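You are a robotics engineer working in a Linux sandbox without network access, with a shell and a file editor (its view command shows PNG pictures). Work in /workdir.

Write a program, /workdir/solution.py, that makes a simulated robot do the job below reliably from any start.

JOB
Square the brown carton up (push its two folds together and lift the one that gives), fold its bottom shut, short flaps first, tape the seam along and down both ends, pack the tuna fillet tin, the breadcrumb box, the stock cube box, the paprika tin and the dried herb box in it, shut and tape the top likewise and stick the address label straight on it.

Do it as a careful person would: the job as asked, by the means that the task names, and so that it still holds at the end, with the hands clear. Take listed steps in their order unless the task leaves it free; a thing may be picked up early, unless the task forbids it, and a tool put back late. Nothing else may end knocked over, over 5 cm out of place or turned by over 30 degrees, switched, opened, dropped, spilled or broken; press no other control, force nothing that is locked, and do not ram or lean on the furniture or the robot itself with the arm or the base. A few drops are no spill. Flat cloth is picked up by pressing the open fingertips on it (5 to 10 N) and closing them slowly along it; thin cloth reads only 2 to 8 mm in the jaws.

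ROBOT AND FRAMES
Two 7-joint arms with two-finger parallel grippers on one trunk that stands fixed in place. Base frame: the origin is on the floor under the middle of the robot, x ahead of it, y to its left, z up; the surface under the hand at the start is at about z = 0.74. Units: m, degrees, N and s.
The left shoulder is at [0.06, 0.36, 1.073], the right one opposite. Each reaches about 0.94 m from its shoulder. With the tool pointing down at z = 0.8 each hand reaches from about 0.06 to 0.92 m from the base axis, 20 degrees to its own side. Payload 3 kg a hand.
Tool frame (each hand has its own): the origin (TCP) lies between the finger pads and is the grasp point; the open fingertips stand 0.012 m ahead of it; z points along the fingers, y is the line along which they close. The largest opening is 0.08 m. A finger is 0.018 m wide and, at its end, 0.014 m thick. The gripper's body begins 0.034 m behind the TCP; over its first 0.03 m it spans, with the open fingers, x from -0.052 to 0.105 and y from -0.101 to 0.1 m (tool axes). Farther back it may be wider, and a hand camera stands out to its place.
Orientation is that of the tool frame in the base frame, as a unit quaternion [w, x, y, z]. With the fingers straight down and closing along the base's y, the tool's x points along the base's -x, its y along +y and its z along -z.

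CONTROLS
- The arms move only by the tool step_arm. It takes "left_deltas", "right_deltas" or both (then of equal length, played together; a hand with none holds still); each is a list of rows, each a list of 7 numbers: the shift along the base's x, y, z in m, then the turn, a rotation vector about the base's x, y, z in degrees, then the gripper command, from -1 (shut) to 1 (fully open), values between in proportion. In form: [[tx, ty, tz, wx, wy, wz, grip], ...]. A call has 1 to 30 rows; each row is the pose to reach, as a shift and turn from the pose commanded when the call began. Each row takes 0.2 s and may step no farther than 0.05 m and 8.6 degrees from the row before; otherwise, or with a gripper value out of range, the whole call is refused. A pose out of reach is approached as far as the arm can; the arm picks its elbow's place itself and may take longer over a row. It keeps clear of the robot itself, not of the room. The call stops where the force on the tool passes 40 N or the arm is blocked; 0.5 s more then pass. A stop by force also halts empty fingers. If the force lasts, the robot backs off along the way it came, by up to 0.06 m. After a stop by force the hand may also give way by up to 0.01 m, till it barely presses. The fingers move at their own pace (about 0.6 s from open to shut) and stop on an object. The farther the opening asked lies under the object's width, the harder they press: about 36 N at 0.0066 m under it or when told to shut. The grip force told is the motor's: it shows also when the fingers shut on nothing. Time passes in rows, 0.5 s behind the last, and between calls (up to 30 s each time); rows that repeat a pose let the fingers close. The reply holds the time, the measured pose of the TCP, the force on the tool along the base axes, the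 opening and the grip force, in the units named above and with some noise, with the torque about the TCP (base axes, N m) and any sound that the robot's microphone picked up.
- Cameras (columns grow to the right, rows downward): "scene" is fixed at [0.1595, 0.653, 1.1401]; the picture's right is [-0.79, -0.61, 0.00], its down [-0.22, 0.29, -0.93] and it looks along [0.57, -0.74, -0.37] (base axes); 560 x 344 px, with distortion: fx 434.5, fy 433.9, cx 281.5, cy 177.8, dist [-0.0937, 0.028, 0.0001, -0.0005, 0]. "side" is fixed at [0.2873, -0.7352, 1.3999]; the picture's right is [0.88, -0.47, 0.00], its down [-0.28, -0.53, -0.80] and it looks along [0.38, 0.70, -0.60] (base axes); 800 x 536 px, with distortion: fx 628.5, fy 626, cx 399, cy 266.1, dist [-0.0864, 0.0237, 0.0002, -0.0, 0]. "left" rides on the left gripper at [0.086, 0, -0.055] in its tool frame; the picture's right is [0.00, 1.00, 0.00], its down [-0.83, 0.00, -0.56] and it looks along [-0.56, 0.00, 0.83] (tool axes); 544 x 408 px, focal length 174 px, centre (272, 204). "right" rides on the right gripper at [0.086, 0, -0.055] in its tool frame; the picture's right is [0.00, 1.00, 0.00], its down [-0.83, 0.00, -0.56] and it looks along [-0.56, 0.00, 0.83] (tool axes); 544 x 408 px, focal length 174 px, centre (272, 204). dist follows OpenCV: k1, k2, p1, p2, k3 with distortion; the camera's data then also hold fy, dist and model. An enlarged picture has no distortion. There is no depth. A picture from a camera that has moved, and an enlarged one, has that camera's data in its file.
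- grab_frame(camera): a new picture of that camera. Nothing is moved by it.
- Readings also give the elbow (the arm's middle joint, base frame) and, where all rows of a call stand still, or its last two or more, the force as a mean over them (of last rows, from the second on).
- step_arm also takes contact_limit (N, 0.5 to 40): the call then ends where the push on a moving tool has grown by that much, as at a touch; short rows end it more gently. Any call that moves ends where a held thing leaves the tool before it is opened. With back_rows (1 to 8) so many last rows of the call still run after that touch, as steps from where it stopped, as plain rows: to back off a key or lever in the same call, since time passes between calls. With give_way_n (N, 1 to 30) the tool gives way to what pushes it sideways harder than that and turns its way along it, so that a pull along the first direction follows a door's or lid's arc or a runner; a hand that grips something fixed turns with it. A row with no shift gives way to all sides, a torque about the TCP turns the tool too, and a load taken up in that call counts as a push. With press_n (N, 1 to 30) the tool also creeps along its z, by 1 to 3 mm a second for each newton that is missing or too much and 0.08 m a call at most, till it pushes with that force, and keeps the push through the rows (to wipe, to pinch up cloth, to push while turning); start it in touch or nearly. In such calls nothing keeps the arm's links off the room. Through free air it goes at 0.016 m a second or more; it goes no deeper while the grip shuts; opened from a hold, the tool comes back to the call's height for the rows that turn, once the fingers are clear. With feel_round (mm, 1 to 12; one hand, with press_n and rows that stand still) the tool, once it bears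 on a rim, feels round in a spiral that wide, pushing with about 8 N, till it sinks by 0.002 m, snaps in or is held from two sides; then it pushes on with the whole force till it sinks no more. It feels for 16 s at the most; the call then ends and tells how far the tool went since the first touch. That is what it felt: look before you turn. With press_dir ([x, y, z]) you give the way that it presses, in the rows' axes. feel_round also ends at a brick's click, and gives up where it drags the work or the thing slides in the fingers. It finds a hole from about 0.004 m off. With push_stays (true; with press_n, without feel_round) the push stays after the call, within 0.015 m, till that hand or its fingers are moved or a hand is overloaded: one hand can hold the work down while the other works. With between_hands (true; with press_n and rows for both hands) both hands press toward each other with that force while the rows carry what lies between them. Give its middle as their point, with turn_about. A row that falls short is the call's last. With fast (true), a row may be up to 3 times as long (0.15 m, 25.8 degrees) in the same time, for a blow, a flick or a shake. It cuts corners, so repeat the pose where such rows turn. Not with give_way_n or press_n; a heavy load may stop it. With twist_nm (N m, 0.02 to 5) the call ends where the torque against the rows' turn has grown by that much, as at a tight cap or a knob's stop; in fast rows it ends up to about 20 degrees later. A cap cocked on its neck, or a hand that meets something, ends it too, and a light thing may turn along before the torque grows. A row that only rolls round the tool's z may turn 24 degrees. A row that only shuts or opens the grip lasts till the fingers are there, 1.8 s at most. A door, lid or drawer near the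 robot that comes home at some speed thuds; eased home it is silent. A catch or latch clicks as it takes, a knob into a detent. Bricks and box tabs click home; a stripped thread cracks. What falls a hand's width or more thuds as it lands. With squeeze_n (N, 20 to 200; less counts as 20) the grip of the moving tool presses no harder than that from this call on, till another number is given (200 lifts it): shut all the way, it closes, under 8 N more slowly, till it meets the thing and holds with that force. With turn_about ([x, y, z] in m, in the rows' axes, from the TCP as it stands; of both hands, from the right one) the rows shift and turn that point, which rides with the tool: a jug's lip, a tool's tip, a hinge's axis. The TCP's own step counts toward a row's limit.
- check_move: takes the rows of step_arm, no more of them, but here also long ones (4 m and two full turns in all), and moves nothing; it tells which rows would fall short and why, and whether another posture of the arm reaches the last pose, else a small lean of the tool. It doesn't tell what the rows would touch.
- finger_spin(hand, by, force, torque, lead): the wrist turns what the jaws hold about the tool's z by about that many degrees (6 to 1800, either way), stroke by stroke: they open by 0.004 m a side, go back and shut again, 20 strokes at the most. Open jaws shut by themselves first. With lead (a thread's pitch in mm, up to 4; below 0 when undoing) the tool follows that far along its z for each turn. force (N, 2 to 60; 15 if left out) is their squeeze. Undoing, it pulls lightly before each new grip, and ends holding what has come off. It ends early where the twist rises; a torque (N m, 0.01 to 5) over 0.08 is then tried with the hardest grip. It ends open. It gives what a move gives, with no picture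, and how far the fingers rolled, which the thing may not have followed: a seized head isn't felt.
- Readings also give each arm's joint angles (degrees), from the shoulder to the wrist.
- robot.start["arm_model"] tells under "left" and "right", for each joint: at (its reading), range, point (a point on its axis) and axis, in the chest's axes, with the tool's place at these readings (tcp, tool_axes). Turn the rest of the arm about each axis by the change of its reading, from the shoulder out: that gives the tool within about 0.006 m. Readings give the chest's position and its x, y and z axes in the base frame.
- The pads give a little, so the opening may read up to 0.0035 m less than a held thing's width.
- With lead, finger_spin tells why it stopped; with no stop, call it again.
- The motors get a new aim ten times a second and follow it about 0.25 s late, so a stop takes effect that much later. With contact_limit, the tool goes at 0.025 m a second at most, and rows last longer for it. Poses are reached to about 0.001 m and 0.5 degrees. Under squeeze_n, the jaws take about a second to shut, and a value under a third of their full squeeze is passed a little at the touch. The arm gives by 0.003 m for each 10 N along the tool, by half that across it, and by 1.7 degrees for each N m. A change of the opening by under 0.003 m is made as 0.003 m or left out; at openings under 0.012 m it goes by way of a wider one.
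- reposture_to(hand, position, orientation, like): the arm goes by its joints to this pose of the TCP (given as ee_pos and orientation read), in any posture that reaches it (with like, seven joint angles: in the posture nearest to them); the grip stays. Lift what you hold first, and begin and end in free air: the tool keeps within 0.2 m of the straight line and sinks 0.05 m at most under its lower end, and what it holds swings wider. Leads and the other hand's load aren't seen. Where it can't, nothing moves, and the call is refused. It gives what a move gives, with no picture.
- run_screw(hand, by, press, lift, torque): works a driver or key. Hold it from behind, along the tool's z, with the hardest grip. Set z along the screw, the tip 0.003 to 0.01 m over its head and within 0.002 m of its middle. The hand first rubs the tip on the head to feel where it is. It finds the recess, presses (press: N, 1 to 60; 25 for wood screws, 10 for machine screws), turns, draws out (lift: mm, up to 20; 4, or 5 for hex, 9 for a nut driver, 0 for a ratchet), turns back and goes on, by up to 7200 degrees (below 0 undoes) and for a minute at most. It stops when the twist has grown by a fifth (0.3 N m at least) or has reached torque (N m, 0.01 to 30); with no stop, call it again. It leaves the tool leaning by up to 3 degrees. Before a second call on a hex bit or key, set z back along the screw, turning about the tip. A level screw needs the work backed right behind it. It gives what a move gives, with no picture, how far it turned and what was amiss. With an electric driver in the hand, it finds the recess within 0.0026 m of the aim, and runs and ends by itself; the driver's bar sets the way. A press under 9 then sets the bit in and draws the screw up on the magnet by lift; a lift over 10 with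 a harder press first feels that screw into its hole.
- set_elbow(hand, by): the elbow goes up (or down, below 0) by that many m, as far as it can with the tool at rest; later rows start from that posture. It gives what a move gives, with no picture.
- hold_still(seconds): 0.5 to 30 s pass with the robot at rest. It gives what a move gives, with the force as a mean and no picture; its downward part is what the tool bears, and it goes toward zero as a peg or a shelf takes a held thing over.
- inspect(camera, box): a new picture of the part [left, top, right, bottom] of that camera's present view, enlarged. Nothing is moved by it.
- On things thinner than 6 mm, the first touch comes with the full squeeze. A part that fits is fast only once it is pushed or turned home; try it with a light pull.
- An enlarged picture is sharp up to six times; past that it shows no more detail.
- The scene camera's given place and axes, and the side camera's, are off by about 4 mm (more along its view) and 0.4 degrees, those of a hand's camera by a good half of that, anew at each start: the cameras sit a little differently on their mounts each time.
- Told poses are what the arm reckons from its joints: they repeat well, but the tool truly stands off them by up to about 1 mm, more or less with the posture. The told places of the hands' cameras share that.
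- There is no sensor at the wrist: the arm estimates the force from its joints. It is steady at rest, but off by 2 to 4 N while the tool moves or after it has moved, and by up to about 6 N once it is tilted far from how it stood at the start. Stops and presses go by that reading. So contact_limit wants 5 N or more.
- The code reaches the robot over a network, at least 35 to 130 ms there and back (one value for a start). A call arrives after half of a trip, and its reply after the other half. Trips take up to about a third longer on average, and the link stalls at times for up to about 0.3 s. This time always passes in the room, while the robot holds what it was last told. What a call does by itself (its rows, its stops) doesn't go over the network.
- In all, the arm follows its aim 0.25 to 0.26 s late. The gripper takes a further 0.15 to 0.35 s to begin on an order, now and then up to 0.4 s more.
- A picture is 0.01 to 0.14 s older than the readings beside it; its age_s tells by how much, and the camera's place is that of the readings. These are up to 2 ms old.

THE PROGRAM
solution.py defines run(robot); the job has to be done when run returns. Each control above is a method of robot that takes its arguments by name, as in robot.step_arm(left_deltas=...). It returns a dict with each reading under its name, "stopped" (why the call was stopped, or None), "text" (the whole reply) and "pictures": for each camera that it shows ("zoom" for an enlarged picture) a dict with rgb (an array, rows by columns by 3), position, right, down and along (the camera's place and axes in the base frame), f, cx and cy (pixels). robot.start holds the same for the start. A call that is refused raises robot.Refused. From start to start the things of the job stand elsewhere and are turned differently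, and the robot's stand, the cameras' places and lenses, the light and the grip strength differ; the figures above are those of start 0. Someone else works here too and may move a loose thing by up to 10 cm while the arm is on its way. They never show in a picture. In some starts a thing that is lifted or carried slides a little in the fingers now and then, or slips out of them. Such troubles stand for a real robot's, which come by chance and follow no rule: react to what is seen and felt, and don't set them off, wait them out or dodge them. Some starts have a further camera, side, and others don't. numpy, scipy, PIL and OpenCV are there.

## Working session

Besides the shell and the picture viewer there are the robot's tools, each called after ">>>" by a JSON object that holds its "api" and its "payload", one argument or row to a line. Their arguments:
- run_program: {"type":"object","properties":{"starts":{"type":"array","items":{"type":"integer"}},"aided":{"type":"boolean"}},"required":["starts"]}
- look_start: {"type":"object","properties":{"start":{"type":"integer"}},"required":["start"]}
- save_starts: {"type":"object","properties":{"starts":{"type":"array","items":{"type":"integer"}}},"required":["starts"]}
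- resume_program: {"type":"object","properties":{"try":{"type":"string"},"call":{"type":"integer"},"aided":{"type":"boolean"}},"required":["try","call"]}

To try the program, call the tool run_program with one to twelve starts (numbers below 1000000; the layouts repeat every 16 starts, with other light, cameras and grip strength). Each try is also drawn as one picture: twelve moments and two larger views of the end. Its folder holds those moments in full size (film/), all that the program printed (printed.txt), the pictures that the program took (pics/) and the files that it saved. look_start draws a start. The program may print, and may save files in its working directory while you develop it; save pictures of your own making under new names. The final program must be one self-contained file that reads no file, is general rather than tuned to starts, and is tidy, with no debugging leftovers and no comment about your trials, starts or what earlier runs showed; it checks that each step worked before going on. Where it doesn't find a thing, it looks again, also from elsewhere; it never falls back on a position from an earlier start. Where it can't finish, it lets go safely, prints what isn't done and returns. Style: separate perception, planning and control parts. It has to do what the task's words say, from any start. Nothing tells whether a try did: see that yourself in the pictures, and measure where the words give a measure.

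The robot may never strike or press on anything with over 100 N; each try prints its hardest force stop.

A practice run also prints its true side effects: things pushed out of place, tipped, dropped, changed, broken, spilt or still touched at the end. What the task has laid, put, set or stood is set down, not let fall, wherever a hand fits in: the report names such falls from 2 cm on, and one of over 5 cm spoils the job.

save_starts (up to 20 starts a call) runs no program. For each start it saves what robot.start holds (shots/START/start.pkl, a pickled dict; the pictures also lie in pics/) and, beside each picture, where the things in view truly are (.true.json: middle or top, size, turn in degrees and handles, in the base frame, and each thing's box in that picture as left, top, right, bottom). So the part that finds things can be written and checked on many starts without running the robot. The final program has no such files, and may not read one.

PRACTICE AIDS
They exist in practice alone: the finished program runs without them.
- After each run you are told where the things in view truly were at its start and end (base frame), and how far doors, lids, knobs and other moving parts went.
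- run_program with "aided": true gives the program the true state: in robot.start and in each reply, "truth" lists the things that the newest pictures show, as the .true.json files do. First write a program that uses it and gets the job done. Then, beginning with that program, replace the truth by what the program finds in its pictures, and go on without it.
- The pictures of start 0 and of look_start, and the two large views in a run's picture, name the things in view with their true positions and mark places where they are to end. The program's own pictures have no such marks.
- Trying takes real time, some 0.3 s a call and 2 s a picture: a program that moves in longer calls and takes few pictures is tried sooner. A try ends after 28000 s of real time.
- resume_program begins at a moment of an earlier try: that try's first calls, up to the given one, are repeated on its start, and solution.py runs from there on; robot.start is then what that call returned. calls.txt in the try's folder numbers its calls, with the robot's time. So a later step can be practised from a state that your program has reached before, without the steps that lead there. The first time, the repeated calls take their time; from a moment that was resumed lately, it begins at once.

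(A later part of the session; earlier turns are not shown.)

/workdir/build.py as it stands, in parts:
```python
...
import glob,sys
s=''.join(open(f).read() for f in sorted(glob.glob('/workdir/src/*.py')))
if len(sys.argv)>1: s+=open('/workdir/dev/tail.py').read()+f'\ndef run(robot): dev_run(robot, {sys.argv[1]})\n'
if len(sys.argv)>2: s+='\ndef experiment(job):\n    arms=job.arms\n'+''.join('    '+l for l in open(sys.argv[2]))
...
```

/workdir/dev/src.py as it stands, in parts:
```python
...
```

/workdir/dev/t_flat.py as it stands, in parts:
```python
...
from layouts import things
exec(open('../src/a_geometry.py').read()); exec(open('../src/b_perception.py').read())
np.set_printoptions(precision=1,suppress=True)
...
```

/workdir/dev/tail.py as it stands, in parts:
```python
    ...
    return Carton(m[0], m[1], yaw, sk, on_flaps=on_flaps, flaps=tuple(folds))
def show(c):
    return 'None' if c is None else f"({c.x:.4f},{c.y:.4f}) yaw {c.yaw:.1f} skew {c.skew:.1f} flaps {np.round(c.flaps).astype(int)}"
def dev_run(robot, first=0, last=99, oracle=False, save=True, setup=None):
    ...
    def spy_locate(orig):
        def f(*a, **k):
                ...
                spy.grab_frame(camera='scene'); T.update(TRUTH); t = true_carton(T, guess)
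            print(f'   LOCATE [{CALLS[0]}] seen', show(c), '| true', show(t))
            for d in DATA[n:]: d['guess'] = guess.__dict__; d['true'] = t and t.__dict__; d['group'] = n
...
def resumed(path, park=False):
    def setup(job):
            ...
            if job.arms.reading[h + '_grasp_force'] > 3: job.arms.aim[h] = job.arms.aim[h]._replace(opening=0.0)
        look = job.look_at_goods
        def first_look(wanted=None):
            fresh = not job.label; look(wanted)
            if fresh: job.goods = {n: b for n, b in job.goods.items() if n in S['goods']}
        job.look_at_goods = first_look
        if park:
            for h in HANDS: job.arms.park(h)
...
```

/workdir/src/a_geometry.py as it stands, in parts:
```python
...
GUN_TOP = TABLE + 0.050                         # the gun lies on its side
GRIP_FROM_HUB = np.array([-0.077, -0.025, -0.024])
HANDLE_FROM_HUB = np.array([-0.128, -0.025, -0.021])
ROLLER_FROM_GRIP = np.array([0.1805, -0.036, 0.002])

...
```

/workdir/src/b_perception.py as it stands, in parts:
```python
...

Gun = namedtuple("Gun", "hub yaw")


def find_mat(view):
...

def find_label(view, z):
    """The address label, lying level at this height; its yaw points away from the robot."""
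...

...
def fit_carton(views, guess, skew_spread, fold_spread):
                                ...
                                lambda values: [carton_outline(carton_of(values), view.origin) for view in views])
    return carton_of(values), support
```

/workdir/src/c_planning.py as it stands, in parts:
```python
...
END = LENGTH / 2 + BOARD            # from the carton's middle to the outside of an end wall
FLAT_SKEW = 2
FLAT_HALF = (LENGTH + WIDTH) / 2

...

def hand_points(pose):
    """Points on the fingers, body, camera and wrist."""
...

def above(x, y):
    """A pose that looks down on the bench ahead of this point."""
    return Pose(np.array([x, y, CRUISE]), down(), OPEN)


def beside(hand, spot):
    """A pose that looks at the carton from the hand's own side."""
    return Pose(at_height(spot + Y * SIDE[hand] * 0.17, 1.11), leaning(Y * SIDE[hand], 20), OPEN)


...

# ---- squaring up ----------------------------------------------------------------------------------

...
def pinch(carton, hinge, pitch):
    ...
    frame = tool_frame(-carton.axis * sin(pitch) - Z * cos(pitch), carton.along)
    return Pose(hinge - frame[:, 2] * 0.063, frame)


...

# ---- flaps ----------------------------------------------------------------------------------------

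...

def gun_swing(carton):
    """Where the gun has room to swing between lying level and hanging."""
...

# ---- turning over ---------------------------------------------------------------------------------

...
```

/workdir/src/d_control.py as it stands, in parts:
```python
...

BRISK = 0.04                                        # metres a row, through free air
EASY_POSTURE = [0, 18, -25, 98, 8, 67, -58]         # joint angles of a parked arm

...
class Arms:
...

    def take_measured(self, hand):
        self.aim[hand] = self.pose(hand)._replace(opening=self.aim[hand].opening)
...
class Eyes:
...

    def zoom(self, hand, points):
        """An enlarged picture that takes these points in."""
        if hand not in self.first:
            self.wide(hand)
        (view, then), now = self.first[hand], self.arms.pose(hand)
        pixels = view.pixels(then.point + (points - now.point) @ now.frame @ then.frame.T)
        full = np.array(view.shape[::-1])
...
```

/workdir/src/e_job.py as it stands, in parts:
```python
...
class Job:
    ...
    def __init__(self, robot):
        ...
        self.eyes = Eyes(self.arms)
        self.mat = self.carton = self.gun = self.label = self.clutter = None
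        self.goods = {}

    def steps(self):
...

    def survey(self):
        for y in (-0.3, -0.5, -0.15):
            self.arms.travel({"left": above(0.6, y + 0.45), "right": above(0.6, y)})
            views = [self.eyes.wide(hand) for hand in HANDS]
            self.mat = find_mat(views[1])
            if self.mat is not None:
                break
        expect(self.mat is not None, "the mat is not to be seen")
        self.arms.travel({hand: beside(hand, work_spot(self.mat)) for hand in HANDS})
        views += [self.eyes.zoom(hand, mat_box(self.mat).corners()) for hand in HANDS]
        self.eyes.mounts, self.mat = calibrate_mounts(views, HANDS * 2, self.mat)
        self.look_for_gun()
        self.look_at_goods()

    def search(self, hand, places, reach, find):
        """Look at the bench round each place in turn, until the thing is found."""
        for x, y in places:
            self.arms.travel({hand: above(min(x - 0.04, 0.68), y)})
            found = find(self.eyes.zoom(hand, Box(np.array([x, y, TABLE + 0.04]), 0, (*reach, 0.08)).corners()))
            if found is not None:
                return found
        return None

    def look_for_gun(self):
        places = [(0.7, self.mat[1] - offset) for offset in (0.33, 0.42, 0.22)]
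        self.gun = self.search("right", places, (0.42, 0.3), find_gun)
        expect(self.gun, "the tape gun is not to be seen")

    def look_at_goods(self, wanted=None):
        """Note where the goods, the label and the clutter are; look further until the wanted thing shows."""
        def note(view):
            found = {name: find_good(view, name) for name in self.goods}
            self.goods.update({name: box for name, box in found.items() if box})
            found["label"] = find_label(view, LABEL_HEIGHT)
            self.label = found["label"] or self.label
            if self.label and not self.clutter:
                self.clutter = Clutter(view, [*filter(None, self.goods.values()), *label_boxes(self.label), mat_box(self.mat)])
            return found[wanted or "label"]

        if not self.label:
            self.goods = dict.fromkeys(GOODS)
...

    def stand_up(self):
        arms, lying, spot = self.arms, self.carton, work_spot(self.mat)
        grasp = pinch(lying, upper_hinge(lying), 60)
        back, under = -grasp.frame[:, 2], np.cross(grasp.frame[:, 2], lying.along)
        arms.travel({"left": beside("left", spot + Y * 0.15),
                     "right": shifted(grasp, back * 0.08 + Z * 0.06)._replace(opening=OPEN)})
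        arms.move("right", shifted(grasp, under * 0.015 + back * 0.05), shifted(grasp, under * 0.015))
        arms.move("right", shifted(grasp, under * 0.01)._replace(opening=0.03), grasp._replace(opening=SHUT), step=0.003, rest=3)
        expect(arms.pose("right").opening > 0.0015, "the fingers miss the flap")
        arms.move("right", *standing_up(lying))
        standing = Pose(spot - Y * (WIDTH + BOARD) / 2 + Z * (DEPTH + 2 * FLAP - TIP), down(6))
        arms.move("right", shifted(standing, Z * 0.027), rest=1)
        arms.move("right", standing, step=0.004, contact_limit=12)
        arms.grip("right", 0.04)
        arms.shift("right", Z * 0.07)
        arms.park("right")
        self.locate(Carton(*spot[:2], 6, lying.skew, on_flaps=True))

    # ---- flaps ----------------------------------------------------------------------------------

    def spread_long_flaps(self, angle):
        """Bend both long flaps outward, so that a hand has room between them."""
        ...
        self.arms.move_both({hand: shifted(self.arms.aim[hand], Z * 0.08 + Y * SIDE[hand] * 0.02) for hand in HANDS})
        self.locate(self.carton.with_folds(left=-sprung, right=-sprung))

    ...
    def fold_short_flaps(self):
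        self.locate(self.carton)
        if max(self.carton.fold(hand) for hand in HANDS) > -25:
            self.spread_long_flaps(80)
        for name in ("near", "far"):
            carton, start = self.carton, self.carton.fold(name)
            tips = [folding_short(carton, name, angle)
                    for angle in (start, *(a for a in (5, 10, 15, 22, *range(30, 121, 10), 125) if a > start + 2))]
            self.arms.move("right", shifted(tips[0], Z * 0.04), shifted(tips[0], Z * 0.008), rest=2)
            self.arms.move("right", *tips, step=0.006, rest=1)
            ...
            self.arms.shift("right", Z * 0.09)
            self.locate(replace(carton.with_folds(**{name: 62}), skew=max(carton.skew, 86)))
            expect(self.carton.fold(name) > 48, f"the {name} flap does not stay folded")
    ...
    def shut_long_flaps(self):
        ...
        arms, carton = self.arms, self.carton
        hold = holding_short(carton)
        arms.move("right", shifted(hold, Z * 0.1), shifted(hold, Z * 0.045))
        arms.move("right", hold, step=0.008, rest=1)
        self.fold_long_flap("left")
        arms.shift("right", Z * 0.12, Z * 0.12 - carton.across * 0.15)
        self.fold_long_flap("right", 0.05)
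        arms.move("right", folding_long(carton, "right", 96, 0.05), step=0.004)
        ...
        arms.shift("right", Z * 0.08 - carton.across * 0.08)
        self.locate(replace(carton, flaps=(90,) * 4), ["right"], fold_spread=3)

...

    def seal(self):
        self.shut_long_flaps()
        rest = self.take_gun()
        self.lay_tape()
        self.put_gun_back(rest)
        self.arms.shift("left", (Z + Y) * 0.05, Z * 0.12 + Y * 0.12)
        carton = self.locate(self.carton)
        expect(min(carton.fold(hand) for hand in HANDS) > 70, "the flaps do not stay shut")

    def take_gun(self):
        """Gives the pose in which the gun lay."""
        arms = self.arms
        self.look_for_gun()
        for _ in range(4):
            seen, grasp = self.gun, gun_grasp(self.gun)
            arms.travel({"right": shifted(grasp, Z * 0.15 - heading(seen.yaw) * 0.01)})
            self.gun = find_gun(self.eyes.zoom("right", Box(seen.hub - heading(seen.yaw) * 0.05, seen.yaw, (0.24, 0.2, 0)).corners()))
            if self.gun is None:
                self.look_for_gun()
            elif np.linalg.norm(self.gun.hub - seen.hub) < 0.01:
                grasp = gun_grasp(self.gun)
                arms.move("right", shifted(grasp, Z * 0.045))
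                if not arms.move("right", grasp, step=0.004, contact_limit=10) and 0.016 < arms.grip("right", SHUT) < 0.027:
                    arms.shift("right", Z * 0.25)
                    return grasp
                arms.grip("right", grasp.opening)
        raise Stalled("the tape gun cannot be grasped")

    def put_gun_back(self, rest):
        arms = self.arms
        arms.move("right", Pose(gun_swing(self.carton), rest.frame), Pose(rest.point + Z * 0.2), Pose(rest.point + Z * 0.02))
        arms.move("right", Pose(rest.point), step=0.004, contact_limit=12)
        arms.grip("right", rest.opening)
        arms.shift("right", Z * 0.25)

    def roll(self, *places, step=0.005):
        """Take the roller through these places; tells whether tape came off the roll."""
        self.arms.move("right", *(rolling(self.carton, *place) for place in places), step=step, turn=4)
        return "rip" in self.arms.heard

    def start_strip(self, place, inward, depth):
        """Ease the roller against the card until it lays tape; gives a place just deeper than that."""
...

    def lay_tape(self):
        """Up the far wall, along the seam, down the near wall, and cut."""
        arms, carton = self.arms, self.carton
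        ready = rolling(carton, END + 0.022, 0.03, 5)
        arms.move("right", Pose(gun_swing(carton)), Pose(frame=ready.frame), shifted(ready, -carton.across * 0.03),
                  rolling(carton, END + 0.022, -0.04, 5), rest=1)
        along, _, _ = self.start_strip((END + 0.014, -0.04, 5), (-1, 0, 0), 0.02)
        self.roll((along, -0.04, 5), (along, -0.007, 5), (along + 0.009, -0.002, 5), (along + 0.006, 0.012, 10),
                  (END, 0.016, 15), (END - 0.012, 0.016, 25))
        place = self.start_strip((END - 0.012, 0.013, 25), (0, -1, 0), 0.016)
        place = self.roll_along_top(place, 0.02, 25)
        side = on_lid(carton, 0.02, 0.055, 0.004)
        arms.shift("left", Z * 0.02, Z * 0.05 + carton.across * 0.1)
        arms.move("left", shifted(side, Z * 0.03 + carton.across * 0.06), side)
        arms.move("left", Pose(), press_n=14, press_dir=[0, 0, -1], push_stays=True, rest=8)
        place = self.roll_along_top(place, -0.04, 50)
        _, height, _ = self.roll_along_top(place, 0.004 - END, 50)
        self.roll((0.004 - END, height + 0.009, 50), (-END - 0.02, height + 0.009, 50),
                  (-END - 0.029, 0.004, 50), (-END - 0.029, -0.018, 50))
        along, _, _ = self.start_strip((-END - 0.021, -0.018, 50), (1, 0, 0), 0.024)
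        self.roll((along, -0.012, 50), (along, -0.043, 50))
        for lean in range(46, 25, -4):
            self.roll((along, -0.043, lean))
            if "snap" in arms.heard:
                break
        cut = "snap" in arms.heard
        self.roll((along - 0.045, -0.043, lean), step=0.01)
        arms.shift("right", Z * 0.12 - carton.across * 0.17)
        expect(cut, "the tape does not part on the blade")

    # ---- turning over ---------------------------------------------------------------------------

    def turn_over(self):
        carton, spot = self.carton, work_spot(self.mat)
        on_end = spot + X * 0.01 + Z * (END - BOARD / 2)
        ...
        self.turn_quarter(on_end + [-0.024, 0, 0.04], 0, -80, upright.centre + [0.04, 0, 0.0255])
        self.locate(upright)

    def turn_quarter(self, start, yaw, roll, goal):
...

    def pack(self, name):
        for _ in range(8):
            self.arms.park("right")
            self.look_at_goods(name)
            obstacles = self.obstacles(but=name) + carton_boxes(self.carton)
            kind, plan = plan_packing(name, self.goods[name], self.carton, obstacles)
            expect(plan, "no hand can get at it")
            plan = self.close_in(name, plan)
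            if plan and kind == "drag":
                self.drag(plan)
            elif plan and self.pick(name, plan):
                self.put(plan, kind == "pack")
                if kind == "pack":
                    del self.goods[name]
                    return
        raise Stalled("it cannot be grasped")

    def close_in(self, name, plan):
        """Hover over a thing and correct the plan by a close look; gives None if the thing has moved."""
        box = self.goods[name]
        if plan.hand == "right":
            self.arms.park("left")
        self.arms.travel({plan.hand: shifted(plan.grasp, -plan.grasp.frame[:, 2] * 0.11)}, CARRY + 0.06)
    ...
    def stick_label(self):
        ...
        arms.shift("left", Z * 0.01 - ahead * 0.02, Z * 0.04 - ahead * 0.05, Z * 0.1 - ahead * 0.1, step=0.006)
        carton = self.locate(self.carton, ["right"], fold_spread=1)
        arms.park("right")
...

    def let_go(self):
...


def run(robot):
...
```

```bash
cd /workdir && cp -r src src_bak_074 && python - <<'E'
import re
def sub(path, old, new):
    s=open(path).read(); assert s.count(old)==1,(path,old,s.count(old)); open(path,'w').write(s.replace(old,new))
A,B,C,D,E=['src/'+n for n in ('a_geometry.py','b_perception.py','c_planning.py','d_control.py','e_job.py')]
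sub(A,'[-0.077, -0.025, -0.024]','[-0.073, -0.025, -0.019]')
sub(A,'[0.1805, -0.036, 0.002]','[0.1765, -0.036, -0.003]')
sub(B,'''Gun = namedtuple("Gun", "hub yaw")
''','''Gun = namedtuple("Gun", "hub yaw")
Seat = namedtuple("Seat", "sag sink")       # how far the gun has turned and slid in the fingers
''')
sub(B,'''def find_label(view, z):''','''def find_seat(view, tool):
    """How the gun sits in the hand that took this picture, by the edges of its handle."""
    edges = np.array([[[x + step, side * 0.0105, -0.008] for step in (0, 0.001)]
                      for side in (-1, 1) for x in np.linspace(0.02, 0.088, 30)])

    def strokes_of(values):
        held = edges @ (rotation(Y, values[0]) @ rotation(Z, values[3])).T + [0, values[2], values[1]]
        return [view.pixels(tool.point + held @ tool.frame.T)]

    red = cv2.GaussianBlur(morph(view.deep_red, cv2.MORPH_CLOSE, 15).astype(np.float32), (0, 0), 1)
    values, support = fit_edges([view], [red], strokes_of, np.zeros(4), (8, 0.01, 0.003, 4), (40, 25, 12, 6, 3), 0.4)
    return Seat(*values[:2]) if support > 0.6 else None


def find_label(view, z):''')
sub(B,'''    return carton_of(values), support
''','''    return carton_of(values), support


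def find_carton(views, guess, mat, yaw_range, skew_spread, fold_spread):
    """The carton that has about this shape, wherever it is on the mat; and the share of its outline found."""
    return max((fit_carton(views, start, skew_spread, fold_spread)
                for start in (guess, place_carton(views, guess, mat, yaw_range))), key=lambda fit: fit[1])
''')
sub(C,'''def hand_points(pose):''','''def within_reach(hand, pose):
    """The pose, drawn toward the shoulder if it is too far off."""
    while spare_reach(hand, pose) < 0.005 and pose.point[0] > 0.4:
        pose = shifted(pose, unit(at_height(SHOULDERS[hand] - pose.point, 0)) * 0.01)
    return pose


def hand_points(pose):''')
sub(C,'''def above(x, y):
    """A pose that looks down on the bench ahead of this point."""
    return Pose(np.array([x, y, CRUISE]), down(), OPEN)
''','''def above(hand, x, y):
    """A pose that looks down on the bench ahead of this point."""
    return within_reach(hand, Pose(np.array([x, y, CRUISE]), down(), OPEN))
''')
sub(C,'''    return Pose(at_height(spot + Y * SIDE[hand] * 0.17, 1.11), leaning(Y * SIDE[hand], 20), OPEN)
''','''    return within_reach(hand, Pose(at_height(spot + Y * SIDE[hand] * 0.17, 1.11), leaning(Y * SIDE[hand], 20), OPEN))
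''')
sub(C,'''    return Pose(hinge - frame[:, 2] * 0.063, frame)
''','''    return Pose(hinge - frame[:, 2] * PINCH, frame)
''')
sub(C,'''FLAT_SKEW = 2
''','''PINCH = 0.057                       # from a flap's hinge to where it is pinched
FLAT_SKEW = 2
''')
sub(C,'''# ---- flaps ---''','''def standing(carton):
    """The pinch on the right flap of the carton as it stands."""
    hinge, direction, normal = carton.flap("right", 0)
    return Pose(hinge + direction * PINCH, down(carton.yaw))


# ---- flaps ---''')
sub(C,'''def gun_swing(carton):''','''def seated(pose, seat):
    """The pose that puts a gun which has shifted in the fingers where this pose would put one that has not."""
    frame = pose.frame @ rotation(Y, -seat.sag)
    return pose._replace(point=pose.point - frame[:, 2] * seat.sink, frame=frame)


def gun_swing(carton):''')
E
grep -n "above(" src/*.py dev/tail.py; cat > dev/t_tape.py <<'E'
import pickle,sys
sys.path.insert(0,'/workdir/dev'); from data import sheet
from t_loc import *
ims=[]
for run,c in (('runs/067_start14',117),('runs/067_start14',54)):
    for call,views,guess,true,mat in groups(run):
        if call==c:
            for v in views:
                P=true.lid+np.linspace(-0.105,0.105,22)[:,None,None]*true.along+np.linspace(-0.018,0.018,7)[:,None]*true.across
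                print(np.round(v.share('orange',P).mean(axis=1),1)); im=v.picture['rgb'].copy(); ims.append(im)
sheet(ims,3,600)
E
python dev/t_tape.py
```

```text
src/c_planning.py:100:def above(hand, x, y):
src/e_job.py:33:            self.arms.travel({"left": above(0.6, y + 0.45), "right": above(0.6, y)})
src/e_job.py:48:            self.arms.travel({hand: above(min(x - 0.04, 0.68), y)})
src/e_job.py:89:        self.arms.travel({"right": above(0.62, self.mat[1])})
src/e_job.py:405:        arms.travel({"right": above(carton.x, carton.y)})
[0.  0.  0.  0.  0.  0.  0.  0.  0.  0.  0.  0.  0.  0.  0.  0.  1.  1.  0.9 0.6 0.2 0. ]
[1. 1. 1. 1. 1. 1. 1. 1. 1. 1. 1. 1. 1. 1. 1. 1. 1. 1. 1. 1. 1. 1.]
[0. 0. 0. 0. 0. 0. 0. 0. 0. 0. 0. 0. 0. 0. 0. 0. 0. 0. 0. 0. 0. 0.]
```

View /workdir/v/a.png

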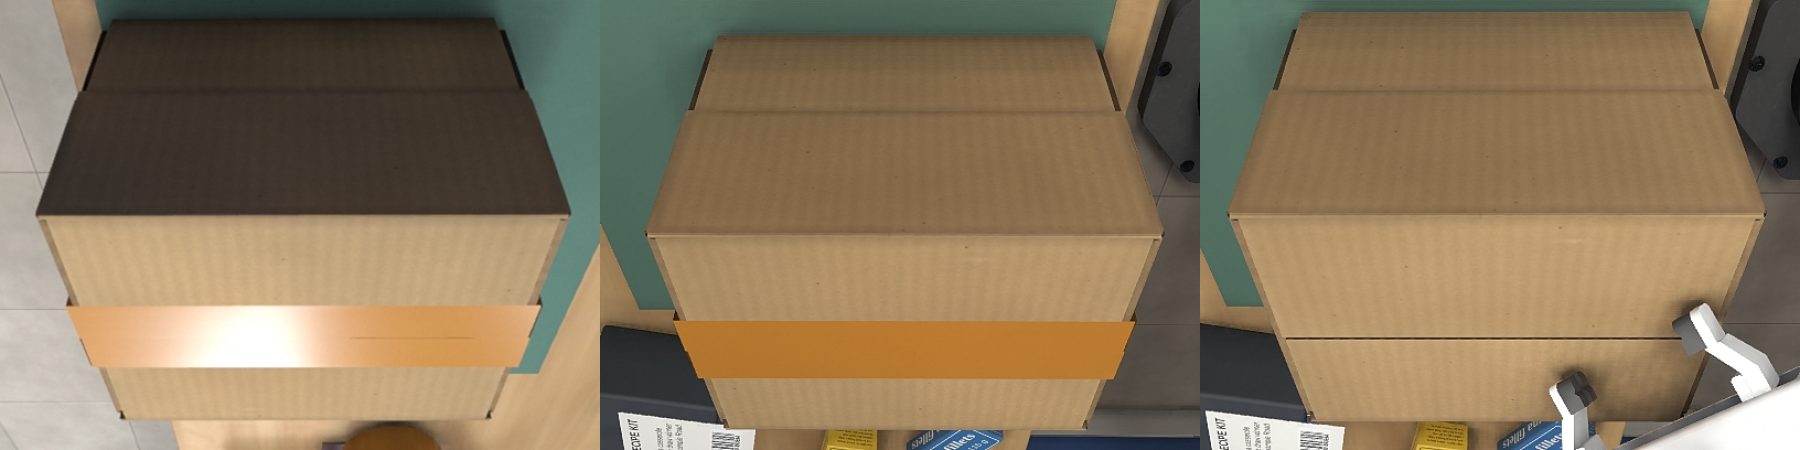

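```bash
cd /workdir && cat > dev/t_fold.py <<'E'
import sys
sys.path.insert(0,'/workdir/dev')
from t_loc import *
def outline_score(views, carton):
    strokes, score = carton_strokes(carton), 0.0
    for view in views:
        ends = view.pixels(strokes[carton_outline(carton, view.origin)])
        ends = ends[view.shows(ends[:, 0], 10)]
        score += np.sum(np.minimum(view.edges_near(ends, 4, view.tone)[2] / 0.08, 1) - 0.6)
    return score
def scan(views, carton, names):
    for name in names:
        carton = max((carton.with_folds(**{name: fold}) for fold in range(-96, 91, 6)), key=partial(outline_score, views))
    return carton
rng=np.random.default_rng(0)
for run in sys.argv[1:]:
    for call,views,guess,true,mat in groups(run):
        if true.lying: continue
        t=time.time(); g=replace(guess,flaps=(0,0,0,0) if max(true.flaps)<80 else (62,30,62,30))
        c,s=find_carton(views,g,mat,30,3,15); c2=scan(views,c,WALLS*1); c3,s3=fit_carton(views,c2,3,15)
        print(run[5:8],call,np.round(true.flaps),f'{np.hypot(c.x-true.x,c.y-true.y)*1000:.0f} {s:.2f}',np.round(c2.flaps),np.round(c3.flaps),f'{np.hypot(c3.x-true.x,c3.y-true.y)*1000:.1f} {s3:.2f} {time.time()-t:.1f}s')
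E
python dev/t_fold.py runs/060_start1 runs/067_start14 runs/068_start14
```

```text
060 42 [ 0.  0. -0.  0.] 3 0.84 [ 0 -6  0 -6] [ 1. -3.  2. -3.] 2.8 0.84 1.9s
060 45 [ 0.  0. -0.  0.] 3 0.84 [ 0 -6  0 -6] [ 1. -3.  2. -3.] 3.1 0.84 1.9s
060 52 [  0. -44.  -0. -44.] 3 0.74 [  0 -42   0 -42] [  1. -43.   2. -43.] 3.6 0.66 1.9s
060 60 [  0. -44.  62. -43.] 3 0.60 [  0 -48  60 -42] [  2. -46.  61. -43.] 2.7 0.68 1.9s
060 68 [ 64. -44.  62. -43.] 3 0.52 [ 60 -42  60 -42] [ 64. -43.  62. -43.] 3.3 0.68 2.0s
060 81 [90. 90. 90. 90.] 3 0.59 [24 60 84 90] [24. 56. 86. 89.] 3.1 0.61 1.1s
067 15 [ 0.  0. -0. -0.] 1 0.94 [ 0 -6  0 -6] [ 1. -1.  1. -1.] 1.1 0.93 3.6s
067 18 [ 0.  0. -0. -0.] 1 0.91 [ 0 -6  0  0] [ 1. -1.  1. -1.] 0.9 0.90 2.0s
067 25 [  0. -44.  -0. -43.] 1 0.80 [  0 -42   0 -42] [  1. -42.   0. -42.] 1.3 0.88 2.0s
067 33 [  0. -44.  62. -43.] 2 0.67 [  0 -42  60 -42] [  1. -43.  60. -41.] 1.1 0.88 2.1s
067 41 [ 62. -44.  62. -43.] 1 0.51 [ 60 -42  60 -42] [ 60. -41.  60. -41.] 1.2 0.90 2.0s
067 54 [90. 90. 90. 90.] 1 0.66 [66 78 30 90] [68. 83. 27. 88.] 1.2 0.68 1.2s
067 117 [90. 90. 90. 90.] 1 0.61 [24 72 84 78] [26. 80. 85. 80.] 0.8 0.72 1.9s
067 134 [0. 1. 0. 0.] 1 0.81 [0 0 0 0] [ 1.  1.  1. -1.] 0.7 0.80 1.9s
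067 142 [  0. -86.   0. -84.] 1 0.47 [  0 -90   0 -84] [  1. -86.   1. -85.] 0.7 0.87 1.9s
067 247 [  0. -86.   0. -84.] 1 0.44 [  0 -90   0 -84] [  1. -86.   1. -85.] 0.6 0.86 2.0s
067 255 [  0. -85.  61. -84.] 3 0.33 [  6 -90  60 -84] [  2. -86.  59. -84.] 1.4 0.83 1.9s
068 8 [  0. -86.   0. -84.] 1 0.50 [  0 -90   0 -84] [  1. -86.   1. -85.] 0.7 0.86 3.5s
068 17 [  0. -85.  62. -84.] 3 0.34 [  6 -90  60 -84] [  1. -86.  61. -84.] 1.5 0.84 2.0s
068 26 [ 62. -85.  62. -84.] 38 0.25 [-84 -54  18  -6] [-82. -52.  18.  -6.] 37.9 0.39 1.9s
068 42 [90. 90. 90. 90.] 1 0.56 [90 78 66 78] [94. 82. 70. 80.] 0.9 0.69 1.2s
```

```bash
cd /workdir && cat > dev/ed.py <<'E'
def sub(path, old, new):
    s=open(path).read(); assert s.count(old)==1,(path,old,s.count(old)); open(path,'w').write(s.replace(old,new))
def between(path, a, b, new):
    s=open(path).read(); assert s.count(a)==1,(a,s.count(a)); i=s.index(a); j=s.index(b,i) if b else len(s); open(path,'w').write(s[:i]+new+s[j:])
A,B,C,D,E=['/workdir/src/'+n for n in ('a_geometry.py','b_perception.py','c_planning.py','d_control.py','e_job.py')]
E
python - <<'EOF'
exec(open('/workdir/dev/ed.py').read())
between(B,'def find_carton(',None,'''def outline_score(views, carton):
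    """How many strokes of the carton's outline lie on an edge, less those that do not."""
    strokes, score = carton_strokes(carton), 0.0
    for view in views:
        ends = view.pixels(strokes[carton_outline(carton, view.origin)])
        ends = ends[view.shows(ends[:, 0], 10)]
        if len(ends):
            score += np.sum(np.minimum(view.edges_near(ends, 4, view.tone)[2] / 0.08, 1) - 0.6)
    return score


def find_carton(views, guess, mat, unsure=(), skew_spread=3):
    """The carton, anywhere on the mat and with the unsure flaps at any fold; and the share of its outline found."""
    fit = partial(fit_carton, views, skew_spread=skew_spread, fold_spread=15 if unsure else 1)
    carton, support = max(map(fit, (guess, place_carton(views, guess, mat, 45))), key=lambda found: found[1])
    for name in unsure:
        carton = max((carton.with_folds(**{name: fold}) for fold in range(-96, 91, 6)), key=partial(outline_score, views))
    return fit(carton) if unsure else (carton, support)


def tape_cover(views, carton):
    """The share of the seam that looks unlike the card on both sides of it."""
    stations = carton.lid + np.linspace(-0.1, 0.1, 21)[:, None, None] * carton.along
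    taped = []
    for view in views:
        left, seam, right = (view.sample(view.tone, view.pixels(stations + np.outer(offsets, carton.across))).mean(axis=1)
                             for offsets in ((0.036, 0.044), (-0.012, 0.012), (-0.036, -0.044)))
        taped.append(np.minimum(np.linalg.norm(seam - left, axis=1), np.linalg.norm(seam - right, axis=1)) > 0.15)
    return np.any(taped, axis=0).mean()


def lies_in(view, carton, name):
    """Whether the packet of this name shows inside the open carton."""
    cell = 0.004
    floor = grid(np.arange(-0.105, 0.105, cell), np.arange(-0.07, 0.07, cell), 0) @ rotation(Z, carton.yaw).T
    shown = morph(view.share(PACKAGING[name], carton.centre + floor) > 0.5, cv2.MORPH_OPEN, 3)
    return shown.sum() * cell ** 2 > 0.25 * GOODS[name][0] * GOODS[name][1]
''')
sub(D,'''    def zoom(self, hand, points):
        """An enlarged picture that takes these points in."""
''','''    def zoom(self, hand, points, margin=0.0):
        """An enlarged picture that takes in these points and a margin round them."""
''')
sub(D,'''        pixels = view.pixels(then.point''','''        points = (points[:, None] + CORNERS * [margin, margin, 0]).reshape(-1, 3)
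        pixels = view.pixels(then.point''')
sub(D,'''    def take_measured(self, hand):''','''    def back_off(self, hand):
        """Draw a hand back from whatever it touches."""
        back = -self.aim[hand].frame[:, 2]
        if self.aim[hand].point[2] < CRUISE - 0.03:
            self.shift(hand, back * 0.01 + Z * 0.005, back * 0.07 + Z * 0.03, step=0.02)

    def take_measured(self, hand):''')
between(E,'    def survey(self):','    # ---- squaring up','''    def survey(self):
        for y in (-0.3, -0.5, -0.15):
            self.arms.travel({"left": above("left", 0.6, y + 0.45), "right": above("right", 0.6, y)})
            views = [self.eyes.wide(hand) for hand in HANDS]
            self.mat = find_mat(views[1])
            if self.mat is not None:
                break
        expect(self.mat is not None, "the mat is not to be seen")
        self.arms.travel({hand: beside(hand, work_spot(self.mat)) for hand in HANDS})
        views += [self.eyes.zoom(hand, mat_box(self.mat).corners()) for hand in HANDS]
        self.eyes.mounts, self.mat = calibrate_mounts(views, HANDS * 2, self.mat)
        self.look_for_gun()
        self.look_at_goods()

    def search(self, hand, places, reach, find):
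        """Look at the bench round each place in turn, until the thing is found."""
        for x, y in places:
            self.arms.travel({hand: above(hand, min(x - 0.04, 0.68), y)})
            found = find(self.eyes.zoom(hand, Box(np.array([x, y, TABLE + 0.04]), 0, (*reach, 0.08)).corners()))
            if found is not None:
                return found
        return None

    def look_for_gun(self):
        places = [(0.7, self.mat[1] - offset) for offset in (0.33, 0.42, 0.22)]
        gun = self.search("right", places, (0.42, 0.3), find_gun)
        expect(gun, "the tape gun is not to be seen")
        self.gun = gun

    def look_at_goods(self, wanted="label"):
        """Note where the goods, the label and the clutter are; look further until the wanted thing shows."""
        def note(view):
            found = {name: find_good(view, name) for name in self.goods}
            self.goods.update({name: box for name, box in found.items() if box})
            found["label"] = find_label(view, LABEL_HEIGHT)
            self.label = found["label"] or self.label
            if self.label and not self.clutter:
                self.clutter = Clutter(view, [*filter(None, self.goods.values()), *label_boxes(self.label), mat_box(self.mat)])
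            return found[wanted]

        places = [(x, self.mat[1] + offset) for x, offset in ((0.73, 0.35), (0.66, 0.28), (0.73, 0.48), (0.6, 0.45))]
        expect(self.search("left", places, (0.44, 0.44), note), f"the {wanted} is not to be seen")

    def obstacles(self, but=None):
        goods = [box for name, box in self.goods.items() if box and name != but]
        return [self.clutter, *gun_boxes(self.gun), *label_boxes(self.label), *goods]

    def locate(self, guess, unsure=(), hands=HANDS, skew_spread=3):
        """Find the carton, which has about this shape, from beside it."""
        for margin, aside in ((0.008, 0), (0.1, 0), (0.1, -0.06)):
            self.arms.move_both({hand: beside(hand, guess.centre + X * aside) for hand in hands})
            self.views = [self.eyes.zoom(hand, carton_strokes(guess)[:, 0], margin) for hand in hands]
            carton, support = find_carton(self.views, guess, self.mat, unsure, skew_spread)
            if support > 0.55 and np.linalg.norm(carton.centre - guess.centre) < margin + 0.03:
                break
        if "left" in hands:
            self.arms.shift("left", Y * 0.1)
        expect(support > 0.55, "the carton is not to be seen as it should be")
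        self.carton = carton
        return carton

    def locate_flat(self):
        for x, margin in ((0.62, 0.045), (0.56, 0.12), (0.68, 0.12)):
            self.arms.travel({"right": above("right", x, self.mat[1])})
            views = [self.eyes.zoom("right", mat_box(self.mat).corners(), margin)]
            guess = place_carton(views, Carton(*self.mat[:2], -90, FLAT_SKEW, lying=True), self.mat, 60)
            self.carton, support = fit_carton(views, guess, 0.1, 0.1)
            if support > 0.5:
                return self.carton
        raise Stalled("the flat carton is not to be seen")

''')
sub(E,'''        self.mat = self.carton = self.gun = self.label = self.clutter = None
        self.goods = {}
''','''        self.mat = self.carton = self.views = self.gun = self.seat = self.label = self.clutter = None
        self.goods = dict.fromkeys(GOODS)       # those still to be packed, as last seen
''')
between(E,'    def stand_up(self):','    # ---- flaps','''    def stand_up(self):
        arms, lying = self.arms, self.carton
        grasp = pinch(lying, upper_hinge(lying), 60)
        back, under = -grasp.frame[:, 2], np.cross(grasp.frame[:, 2], lying.along)
        goal = Carton(*work_spot(self.mat)[:2], 6, lying.skew, on_flaps=True)
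        arms.travel({"left": beside("left", goal.centre + Y * 0.15),
                     "right": shifted(grasp, back * 0.08 + Z * 0.06)._replace(opening=OPEN)})
        arms.move("right", shifted(grasp, under * 0.015 + back * 0.05), shifted(grasp, under * 0.015))
        arms.move("right", shifted(grasp, under * 0.01)._replace(opening=0.03), grasp._replace(opening=SHUT), step=0.003, rest=3)
        try:
            expect(arms.pose("right").opening > 0.0015, "the fingers miss the flap")
            arms.move("right", *standing_up(lying))
            arms.move("right", shifted(standing(goal), Z * 0.025), rest=1)
            arms.move("right", shifted(standing(goal), -Z * 0.008), step=0.004, contact_limit=8)
        finally:
            arms.grip("right", 0.04)
        arms.shift("right", Z * 0.07)
        arms.park("right")
        self.locate(goal)

''')
sub(E,'self.locate(self.carton.with_folds(left=-sprung, right=-sprung))','self.locate(self.carton.with_folds(left=-sprung, right=-sprung), HANDS)')
sub(E,'''        self.locate(self.carton)
        if max(''','''        self.locate(self.carton, WALLS)
        if max(''')
sub(E,'''            carton, start = self.carton, self.carton.fold(name)
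            tips =''','''            carton, start = self.carton, self.carton.fold(name)
            if start > 48:
                continue
            tips =''')
sub(E,'skew=max(carton.skew, 86)))','skew=max(carton.skew, 86)), [name])')
sub(E,'''        hold = holding_short(carton)
        arms.move("right", shifted(hold, Z * 0.1), shifted(hold, Z * 0.045))
        arms.move("right", hold, step=0.008, rest=1)
        self.fold_long_flap("left")
        arms.shift("right", Z * 0.12, Z * 0.12 - carton.across * 0.15)
''','''        if carton.fold("right") < 0:
            hold = holding_short(carton)
            arms.move("right", shifted(hold, Z * 0.1), shifted(hold, Z * 0.045))
            arms.move("right", hold, step=0.008, rest=1)
            self.fold_long_flap("left")
            arms.shift("right", Z * 0.12, Z * 0.12 - carton.across * 0.15)
        else:
            self.fold_long_flap("left")
''')
sub(E,'self.locate(replace(carton, flaps=(90,) * 4), ["right"], fold_spread=3)','self.locate(replace(carton, flaps=(90,) * 4), hands=["right"])')
between(E,'    def seal(self):','    def start_strip(','''    def seal(self):
        self.shut_long_flaps()
        rest = self.take_gun()
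        try:
            self.lay_tape()
        finally:
            self.put_gun_back(rest)
        self.arms.shift("left", (Z + Y) * 0.05, Z * 0.12 + Y * 0.12)
        carton = self.locate(self.carton)
        expect(tape_cover(self.views, carton) > 0.9, "the tape does not cover the seam")

    def take_gun(self):
        """Gives the pose in which the gun lay."""
        arms = self.arms
        self.look_for_gun()
        for _ in range(4):
            seen, grasp = self.gun, gun_grasp(self.gun)
            arms.travel({"right": shifted(grasp, Z * 0.15 - heading(seen.yaw) * 0.01)})
            gun = find_gun(self.eyes.zoom("right", Box(seen.hub - heading(seen.yaw) * 0.05, seen.yaw, (0.24, 0.2, 0)).corners()))
            if gun is None or np.linalg.norm(gun.hub - seen.hub) > 0.01:
                self.look_for_gun()
                continue
            self.gun, grasp = gun, gun_grasp(gun)
            arms.move("right", shifted(grasp, Z * 0.045))
            if not arms.move("right", grasp, step=0.004, contact_limit=10) and 0.016 < arms.grip("right", SHUT) < 0.027:
                arms.shift("right", *(Z * height for height in (0.004, 0.012, 0.025, 0.25)), step=GENTLE)
                return grasp
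            arms.grip("right", grasp.opening)
        raise Stalled("the tape gun cannot be grasped")

    def look_at_seat(self):
        self.seat = find_seat(self.eyes.wide("right"), self.arms.pose("right"))
        expect(self.seat, "the tape gun has left the hand")

    def put_gun_back(self, rest):
        arms = self.arms
        try:
            away = unit(at_height(arms.aim["right"].point - self.carton.centre, 0))
            arms.shift("right", away * 0.015 + Z * 0.01, Z * 0.12 - self.carton.across * 0.17, step=GENTLE)
            arms.move("right", Pose(gun_swing(self.carton), rest.frame), Pose(rest.point + Z * 0.2), Pose(rest.point + Z * 0.08),
                      step=GENTLE)
            self.look_at_seat()
            arms.move("right", shifted(seated(rest, self.seat), Z * 0.015)._replace(opening=SHUT), step=GENTLE)
            arms.shift("right", -Z * 0.016, step=0.004, contact_limit=12)
        finally:
            arms.grip("right", rest.opening)
        arms.shift("right", Z * 0.25)

    def roll(self, *places, step=0.005):
        """Take the roller through these places; tells whether tape came off the roll."""
        self.arms.move("right", *(seated(rolling(self.carton, *place), self.seat) for place in places), step=step, turn=4)
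        return "rip" in self.arms.heard

''')
between(E,'    def lay_tape(self):','    # ---- turning over','''    def lay_tape(self):
        """Up the far wall, along the seam, down the near wall, and cut."""
        arms, carton = self.arms, self.carton
        ready = rolling(carton, END + 0.022, 0.03, 5)
        arms.move("right", Pose(gun_swing(carton)), Pose(frame=ready.frame), shifted(ready, -carton.across * 0.03), step=GENTLE)
        self.look_at_seat()
        self.roll((END + 0.022, 0.03, 5), (END + 0.022, -0.04, 5), step=GENTLE)
        along, _, _ = self.start_strip((END + 0.014, -0.04, 5), (-1, 0, 0), 0.022)
        self.roll((along, -0.04, 5), (along, -0.027, 5))
        if not self.roll((along, -0.009, 5)):
            along, _, _ = self.start_strip((along - 0.001, -0.009, 5), (-1, 0, 0), 0.008)
        self.roll((along, -0.007, 5), (along + 0.009, -0.002, 5), (along + 0.006, 0.012, 10), (END, 0.016, 15), (END - 0.012, 0.016, 25))
        place = self.start_strip((END - 0.012, 0.013, 25), (0, -1, 0), 0.016)
        place = self.roll_along_top(place, 0.02, 25)
        side = on_lid(carton, 0.02, 0.055, 0.004)
        arms.shift("left", Z * 0.02, Z * 0.05 + carton.across * 0.1)
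        arms.move("left", shifted(side, Z * 0.03 + carton.across * 0.06), side)
        arms.move("left", Pose(), press_n=14, press_dir=[0, 0, -1], push_stays=True, rest=8)
        place = self.roll_along_top(place, -0.04, 50)
        _, height, _ = self.roll_along_top(place, 0.004 - END, 50)
        self.roll((0.004 - END, height + 0.009, 50), (-END - 0.02, height + 0.009, 50),
                  (-END - 0.029, 0.004, 50), (-END - 0.029, -0.018, 50))
        along, _, _ = self.start_strip((-END - 0.021, -0.018, 50), (1, 0, 0), 0.024)
        if not self.roll((along, -0.012, 50), (along, -0.043, 50)):
            along, _, _ = self.start_strip((along + 0.001, -0.043, 50), (1, 0, 0), 0.008)
        for lean in range(46, 25, -4):
            self.roll((along, -0.043, lean))
            if "snap" in arms.heard:
                break
        cut = "snap" in arms.heard
        self.roll((along - 0.035, -0.043, lean), step=0.01)
        expect(cut, "the tape does not part on the blade")

''')
sub(E,'''        self.locate(upright)
''','''        self.locate(upright, WALLS)
''')
between(E,'    def pack(self, name):','    def close_in(','''    def pack(self, name):
        for _ in range(8):
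            self.arms.park("right")
            self.look_at_goods(name)
            obstacles = self.obstacles(but=name) + carton_boxes(self.carton)
            kind, plan = plan_packing(name, self.goods[name], self.carton, obstacles)
            expect(plan, "no hand can get at it")
            plan = self.close_in(name, plan)
            if plan and kind == "drag":
                self.drag(plan)
            elif plan and self.pick(name, plan):
                self.put(plan, kind == "pack")
                if kind == "pack" and self.shows_inside(name, plan.hand):
                    del self.goods[name]
                    return
        raise Stalled("it cannot be grasped")

    def shows_inside(self, name, hand):
        self.arms.shift(hand, Z * 0.03)
        return lies_in(self.eyes.zoom(hand, self.carton.panels()[::3, 0], 0.04), self.carton, name)

''')
sub(E,'self.locate(self.carton, ["right"], fold_spread=1)','self.locate(self.carton, hands=["right"])')
sub(E,'above(carton.x, carton.y)','above("right", carton.x, carton.y)')
between(E,'    def let_go(self):',None,'''    def let_go(self):
        for hand in HANDS:
            self.arms.back_off(hand)
        for hand in HANDS:
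            self.arms.park(hand)


def run(robot):
    job = Job(robot)
    steps = job.steps()
    for index, (title, step) in enumerate(steps):
        try:
            step()
        except Stalled as trouble:
            print(f"Could not {title}: {trouble}.")
            job.let_go()
            print("Not done: " + "; ".join(title for title, _ in steps[index:]) + ".")
            return
    job.arms.travel({hand: parked(hand) for hand in HANDS})
    print("The carton is packed, taped and labelled.")
''')
sub(D,'''BRISK = 0.04                                        # metres a row, through free air
''','''BRISK, GENTLE = 0.04, 0.02                          # metres a row, through free air
''')
T='/workdir/dev/tail.py'
sub(T,'''        look = job.look_at_goods
        def first_look(wanted=None):
            fresh = not job.label; look(wanted)
            if fresh: job.goods = {n: b for n, b in job.goods.items() if n in S['goods']}
        job.look_at_goods = first_look
''','''        job.goods = dict.fromkeys(S['goods'])
''')
sub(T,"print(f'   LOCATE [{CALLS[0]}] seen', show(c), '| true', show(t))","print(f'   LOCATE [{CALLS[0]}] seen', show(c), f's{SUPPORT[0]:.2f} | true', show(t))")
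sub(T,"def show(c):","""SUPPORT = [0]; _fit = fit_carton
def fit_carton(*a, **k):
    r = _fit(*a, **k); SUPPORT[0] = r[1]; return r
_fc = find_carton
def find_carton(*a, **k):
    r = _fc(*a, **k); SUPPORT[0] = r[1]; return r
def noisy(f):
    def g(*a, **k):
        r = f(*a, **k); print(f'   {f.__name__} [{CALLS[0]}]', np.array(r) if isinstance(r, Seat) else r); return r
    return g
find_seat, tape_cover, lies_in = map(noisy, (find_seat, tape_cover, lies_in))
def show(c):""")
EOF
python build.py 'first=0,last=99' && python -m pyflakes solution.py 2>/dev/null | head
```

```text
1803 lines
```

>>> {"api": "run_program", "payload": {
  "starts": [0],
  "aided": true
}}

```text
start 0: the program ran to its end; ended at 516 s after 256 calls; force stops 0; side effects: none; picture: runs/075_start0/film.png
truly, at the start (base frame, m): brown carton middle [0.739, -0.123, 0.744], turned -105.0 degrees; tuna fillet tin middle [0.571, 0.208, 0.753], turned 135.0 degrees; brown carton inside top [0.701, -0.113, 0.82], turned -105.0 degrees; breadcrumb box middle [0.733, 0.211, 0.756], turned 93.0 degrees; stock cube box middle [0.557, 0.097, 0.752], turned -92.0 degrees; paprika tin middle [0.637, 0.083, 0.755], turned -93.0 degrees; dried herb box middle [0.75, 0.07, 0.753], turned -89.0 degrees; address label middle [0.843, 0.168, 0.815], turned -107.0 degrees; brown carton back bottom flap middle [0.621, -0.247, 0.753], turned to 0.0 degrees (shut 90.0, open 0.0); brown carton right bottom flap middle [0.616, -0.282, 0.746], turned to -0.0 degrees (shut 90.0, open 0.0); brown carton front bottom flap middle [0.658, -0.102, 0.744], turned to 0.0 degrees (shut 90.0, open 0.0); slim hot pepper tuna can middle [0.605, 0.363, 0.768], turned -65.0 degrees; brown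 carton left bottom flap middle [0.671, -0.069, 0.75], turned to 0.0 degrees (shut 90.0, open 0.0); brown carton back wall middle [0.702, -0.268, 0.753], turned to 178.0 degrees (shut 90.0, open 0.0); brown carton right wall middle [0.693, -0.302, 0.746], turned to 2.0 degrees (shut 90.0, open 0.0); slim sweet corn tuna can middle [0.605, 0.445, 0.768], turned -125.0 degrees
truly, at the end (base frame, m): brown carton middle [0.641, -0.119, 0.789], turned 0.0 degrees; tuna fillet tin middle [0.69, -0.198, 0.763], turned 180.0 degrees; brown carton inside top [0.641, -0.196, 0.75], turned 0.0 degrees; breadcrumb box middle [0.589, -0.197, 0.765], turned 0.0 degrees; stock cube box middle [0.64, -0.252, 0.757], turned -1.0 degrees; paprika tin middle [0.637, 0.083, 0.755], turned -93.0 degrees; dried herb box middle [0.75, 0.07, 0.753], turned -89.0 degrees; address label middle [0.843, 0.168, 0.815], turned -107.0 degrees; slim hot pepper tuna can middle [0.605, 0.363, 0.768], turned -65.0 degrees; slim sweet corn tuna can middle [0.688, 0.363, 0.768], turned -65.0 degrees; slim sweet corn tuna can middle [0.605, 0.445, 0.768], turned -125.0 degrees; red plug middle [0.576, -0.675, 0.746], turned -90.0 degrees; red tape gun middle [0.739, -0.533, 0.769], turned 0.0 degrees; video lamp middle [0.815, -0.735, 0.842], turned -90.0 degrees; slim sweet pepper tuna can middle [0.688, 0.445, 0.768], turned -45.0 degrees; red lead middle [0.678, -0.745, 0.743]
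truly, parts that move: brown carton back bottom flap turns from 90 (shut) to 0 (open) degrees: 0 at the start, -87 to 90.3 on the way, 90 at the end; brown carton right bottom flap turns from 90 (shut) to 0 (open) degrees: -0 at the start, -0 to 119.6 on the way, 89.8 at the end; brown carton front bottom flap turns from 90 (shut) to 0 (open) degrees: 0 at the start, -88.8 to 90.3 on the way, 90.1 at the end; brown carton left bottom flap turns from 90 (shut) to 0 (open) degrees: 0 at the start, 0 to 119.3 on the way, 89.8 at the end; brown carton back wall turns from 90 (shut) to 0 (open) degrees: 178 at the start, 46.2 to 178 on the way, 89.1 at the end; brown carton right wall turns from 90 (shut) to 0 (open) degrees: 2 at the start, 2 to 133.8 on the way, 90.9 at the end; brown carton right top flap turns from 90 (shut) to 0 (open) degrees: -0 at the start, -0 to -0 on the way, 0 at the end; brown carton back top flap turns from 90 (shut) to 0 (open) degrees: 0 at the start, -161.9 to 7 on the way, -85.1 at the end
0.695 0.275 0.796] F[-1  1  0] o66 q-22,45,32,104,-34,41,-58 
  [220] pick L p[0.696 0.275 0.771] F[0 1 0] o66 q-21,48,30,103,-36,39,-58 
  [221] pick L p[0.695 0.275 0.771] F[0 1 0] o50 q-21,48,30,103,-36,39,-57 
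  [222] pick L p[0.695 0.275 0.85 ] F[-1  1 -1] o50 q-24,39,35,106,-30,45,-61 
  [223] put L p[ 0.588 -0.037  0.899] F[0 1 0] o50 q-8,46,54,99,-44,58,-118 
  [224] put L p[ 0.587 -0.197  0.82 ] F[-1  2  0] o50 q20,69,46,63,-48,66,-116 
  [225] put L p[ 0.588 -0.197  0.805] F[-2  1  0] o50 q21,70,46,62,-48,65,-116 
  [226] put L p[ 0.587 -0.198  0.804] F[-1  1  0] o62 q21,70,45,62,-48,65,-116 
  [227] put L p[ 0.587 -0.196  0.914] F[ 0  1 -1] o62 q19,61,48,63,-44,72,-117 
  [228] shows_inside L p[ 0.587 -0.196  0.944] F[-1  1 -1] o62 q19,59,49,62,-42,75,-117 
   lies_in [229] True
== 9 pack the stock cube box [229] t=467.8 real 696
  [230] pack R p[ 0.64 -0.62  1.08] F[ 0  1 -1] o65 q-38,16,16,97,-4,68,-61 
  [231] search L p[0.669 0.126 1.05 ] F[0 1 0] o80 q-7,22,33,96,-13,66,7 
  [232] search L p[0.68 0.17 1.05] F[-1  1  0] o80 q-8,21,28,96,-11,66,24 
  [234] close_in L p[0.64  0.62  1.079] F[-1  2  0] o80 q-41,16,19,98,-5,68,-61 
  [235] close_in R p[0.559 0.097 0.873] F[ 0  1 -1] o80 q16,40,30,96,-25,50,57 
  [237] pick R p[0.559 0.099 0.789] F[ 0  1 -1] o80 q20,49,26,94,-28,43,59 
  [238] pick R p[0.56  0.099 0.763] F[1 1 1] o80 q21,52,25,93,-29,42,59 
  [239] pick R p[0.56  0.099 0.763] F[0 2 1] o68 q21,52,25,93,-29,41,59 
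  [240] pick R p[0.56  0.098 0.842] F[ 0  0 -1] o68 q18,44,29,96,-26,48,58 
  [241] put R p[ 0.641 -0.088  0.901] F[ 0  2 -2] o68 q-15,38,46,105,-33,52,-44 
  [242] put R p[ 0.639 -0.248  0.82 ] F[-2  1  1] o68 q-29,38,40,116,-39,40,-54 
  [243] put R p[ 0.64  -0.248  0.805] F[1 0 2] o68 q-28,40,39,115,-40,39,-53 
  [244] put R p[ 0.64  -0.248  0.805] F[0 0 2] o78 q-28,40,39,115,-40,39,-53 
  [245] put R p[ 0.64  -0.248  0.914] F[ 0  2 -1] o78 q-37,28,50,117,-29,48,-59 
  [246] shows_inside R p[ 0.639 -0.248  0.945] F[0 2 0] o78 q-39,25,52,116,-26,51,-62 
   lies_in [247] False
  [248] pack R p[ 0.64  -0.621  1.08 ] F[0 3 0] o78 q-61,20,42,97,-14,69,-55 
  [249] search L p[0.68  0.169 1.05 ] F[-1  1 -1] o80 q-9,21,30,97,-12,66,24 
  [251] search L p[0.62  0.1   1.049] F[-1  2  0] o80 q-5,15,33,105,-9,63,31 
  [253] search L p[0.68 0.3  1.05] F[-1  1  0] o80 q-17,15,24,103,-7,63,10 
  [255] search L p[0.56 0.27 1.05] F[ 0  1 -2] o80 q-16,-6,26,128,3,57,8 
STALLED pack the stock cube box the stock cube box is not to be seen
```

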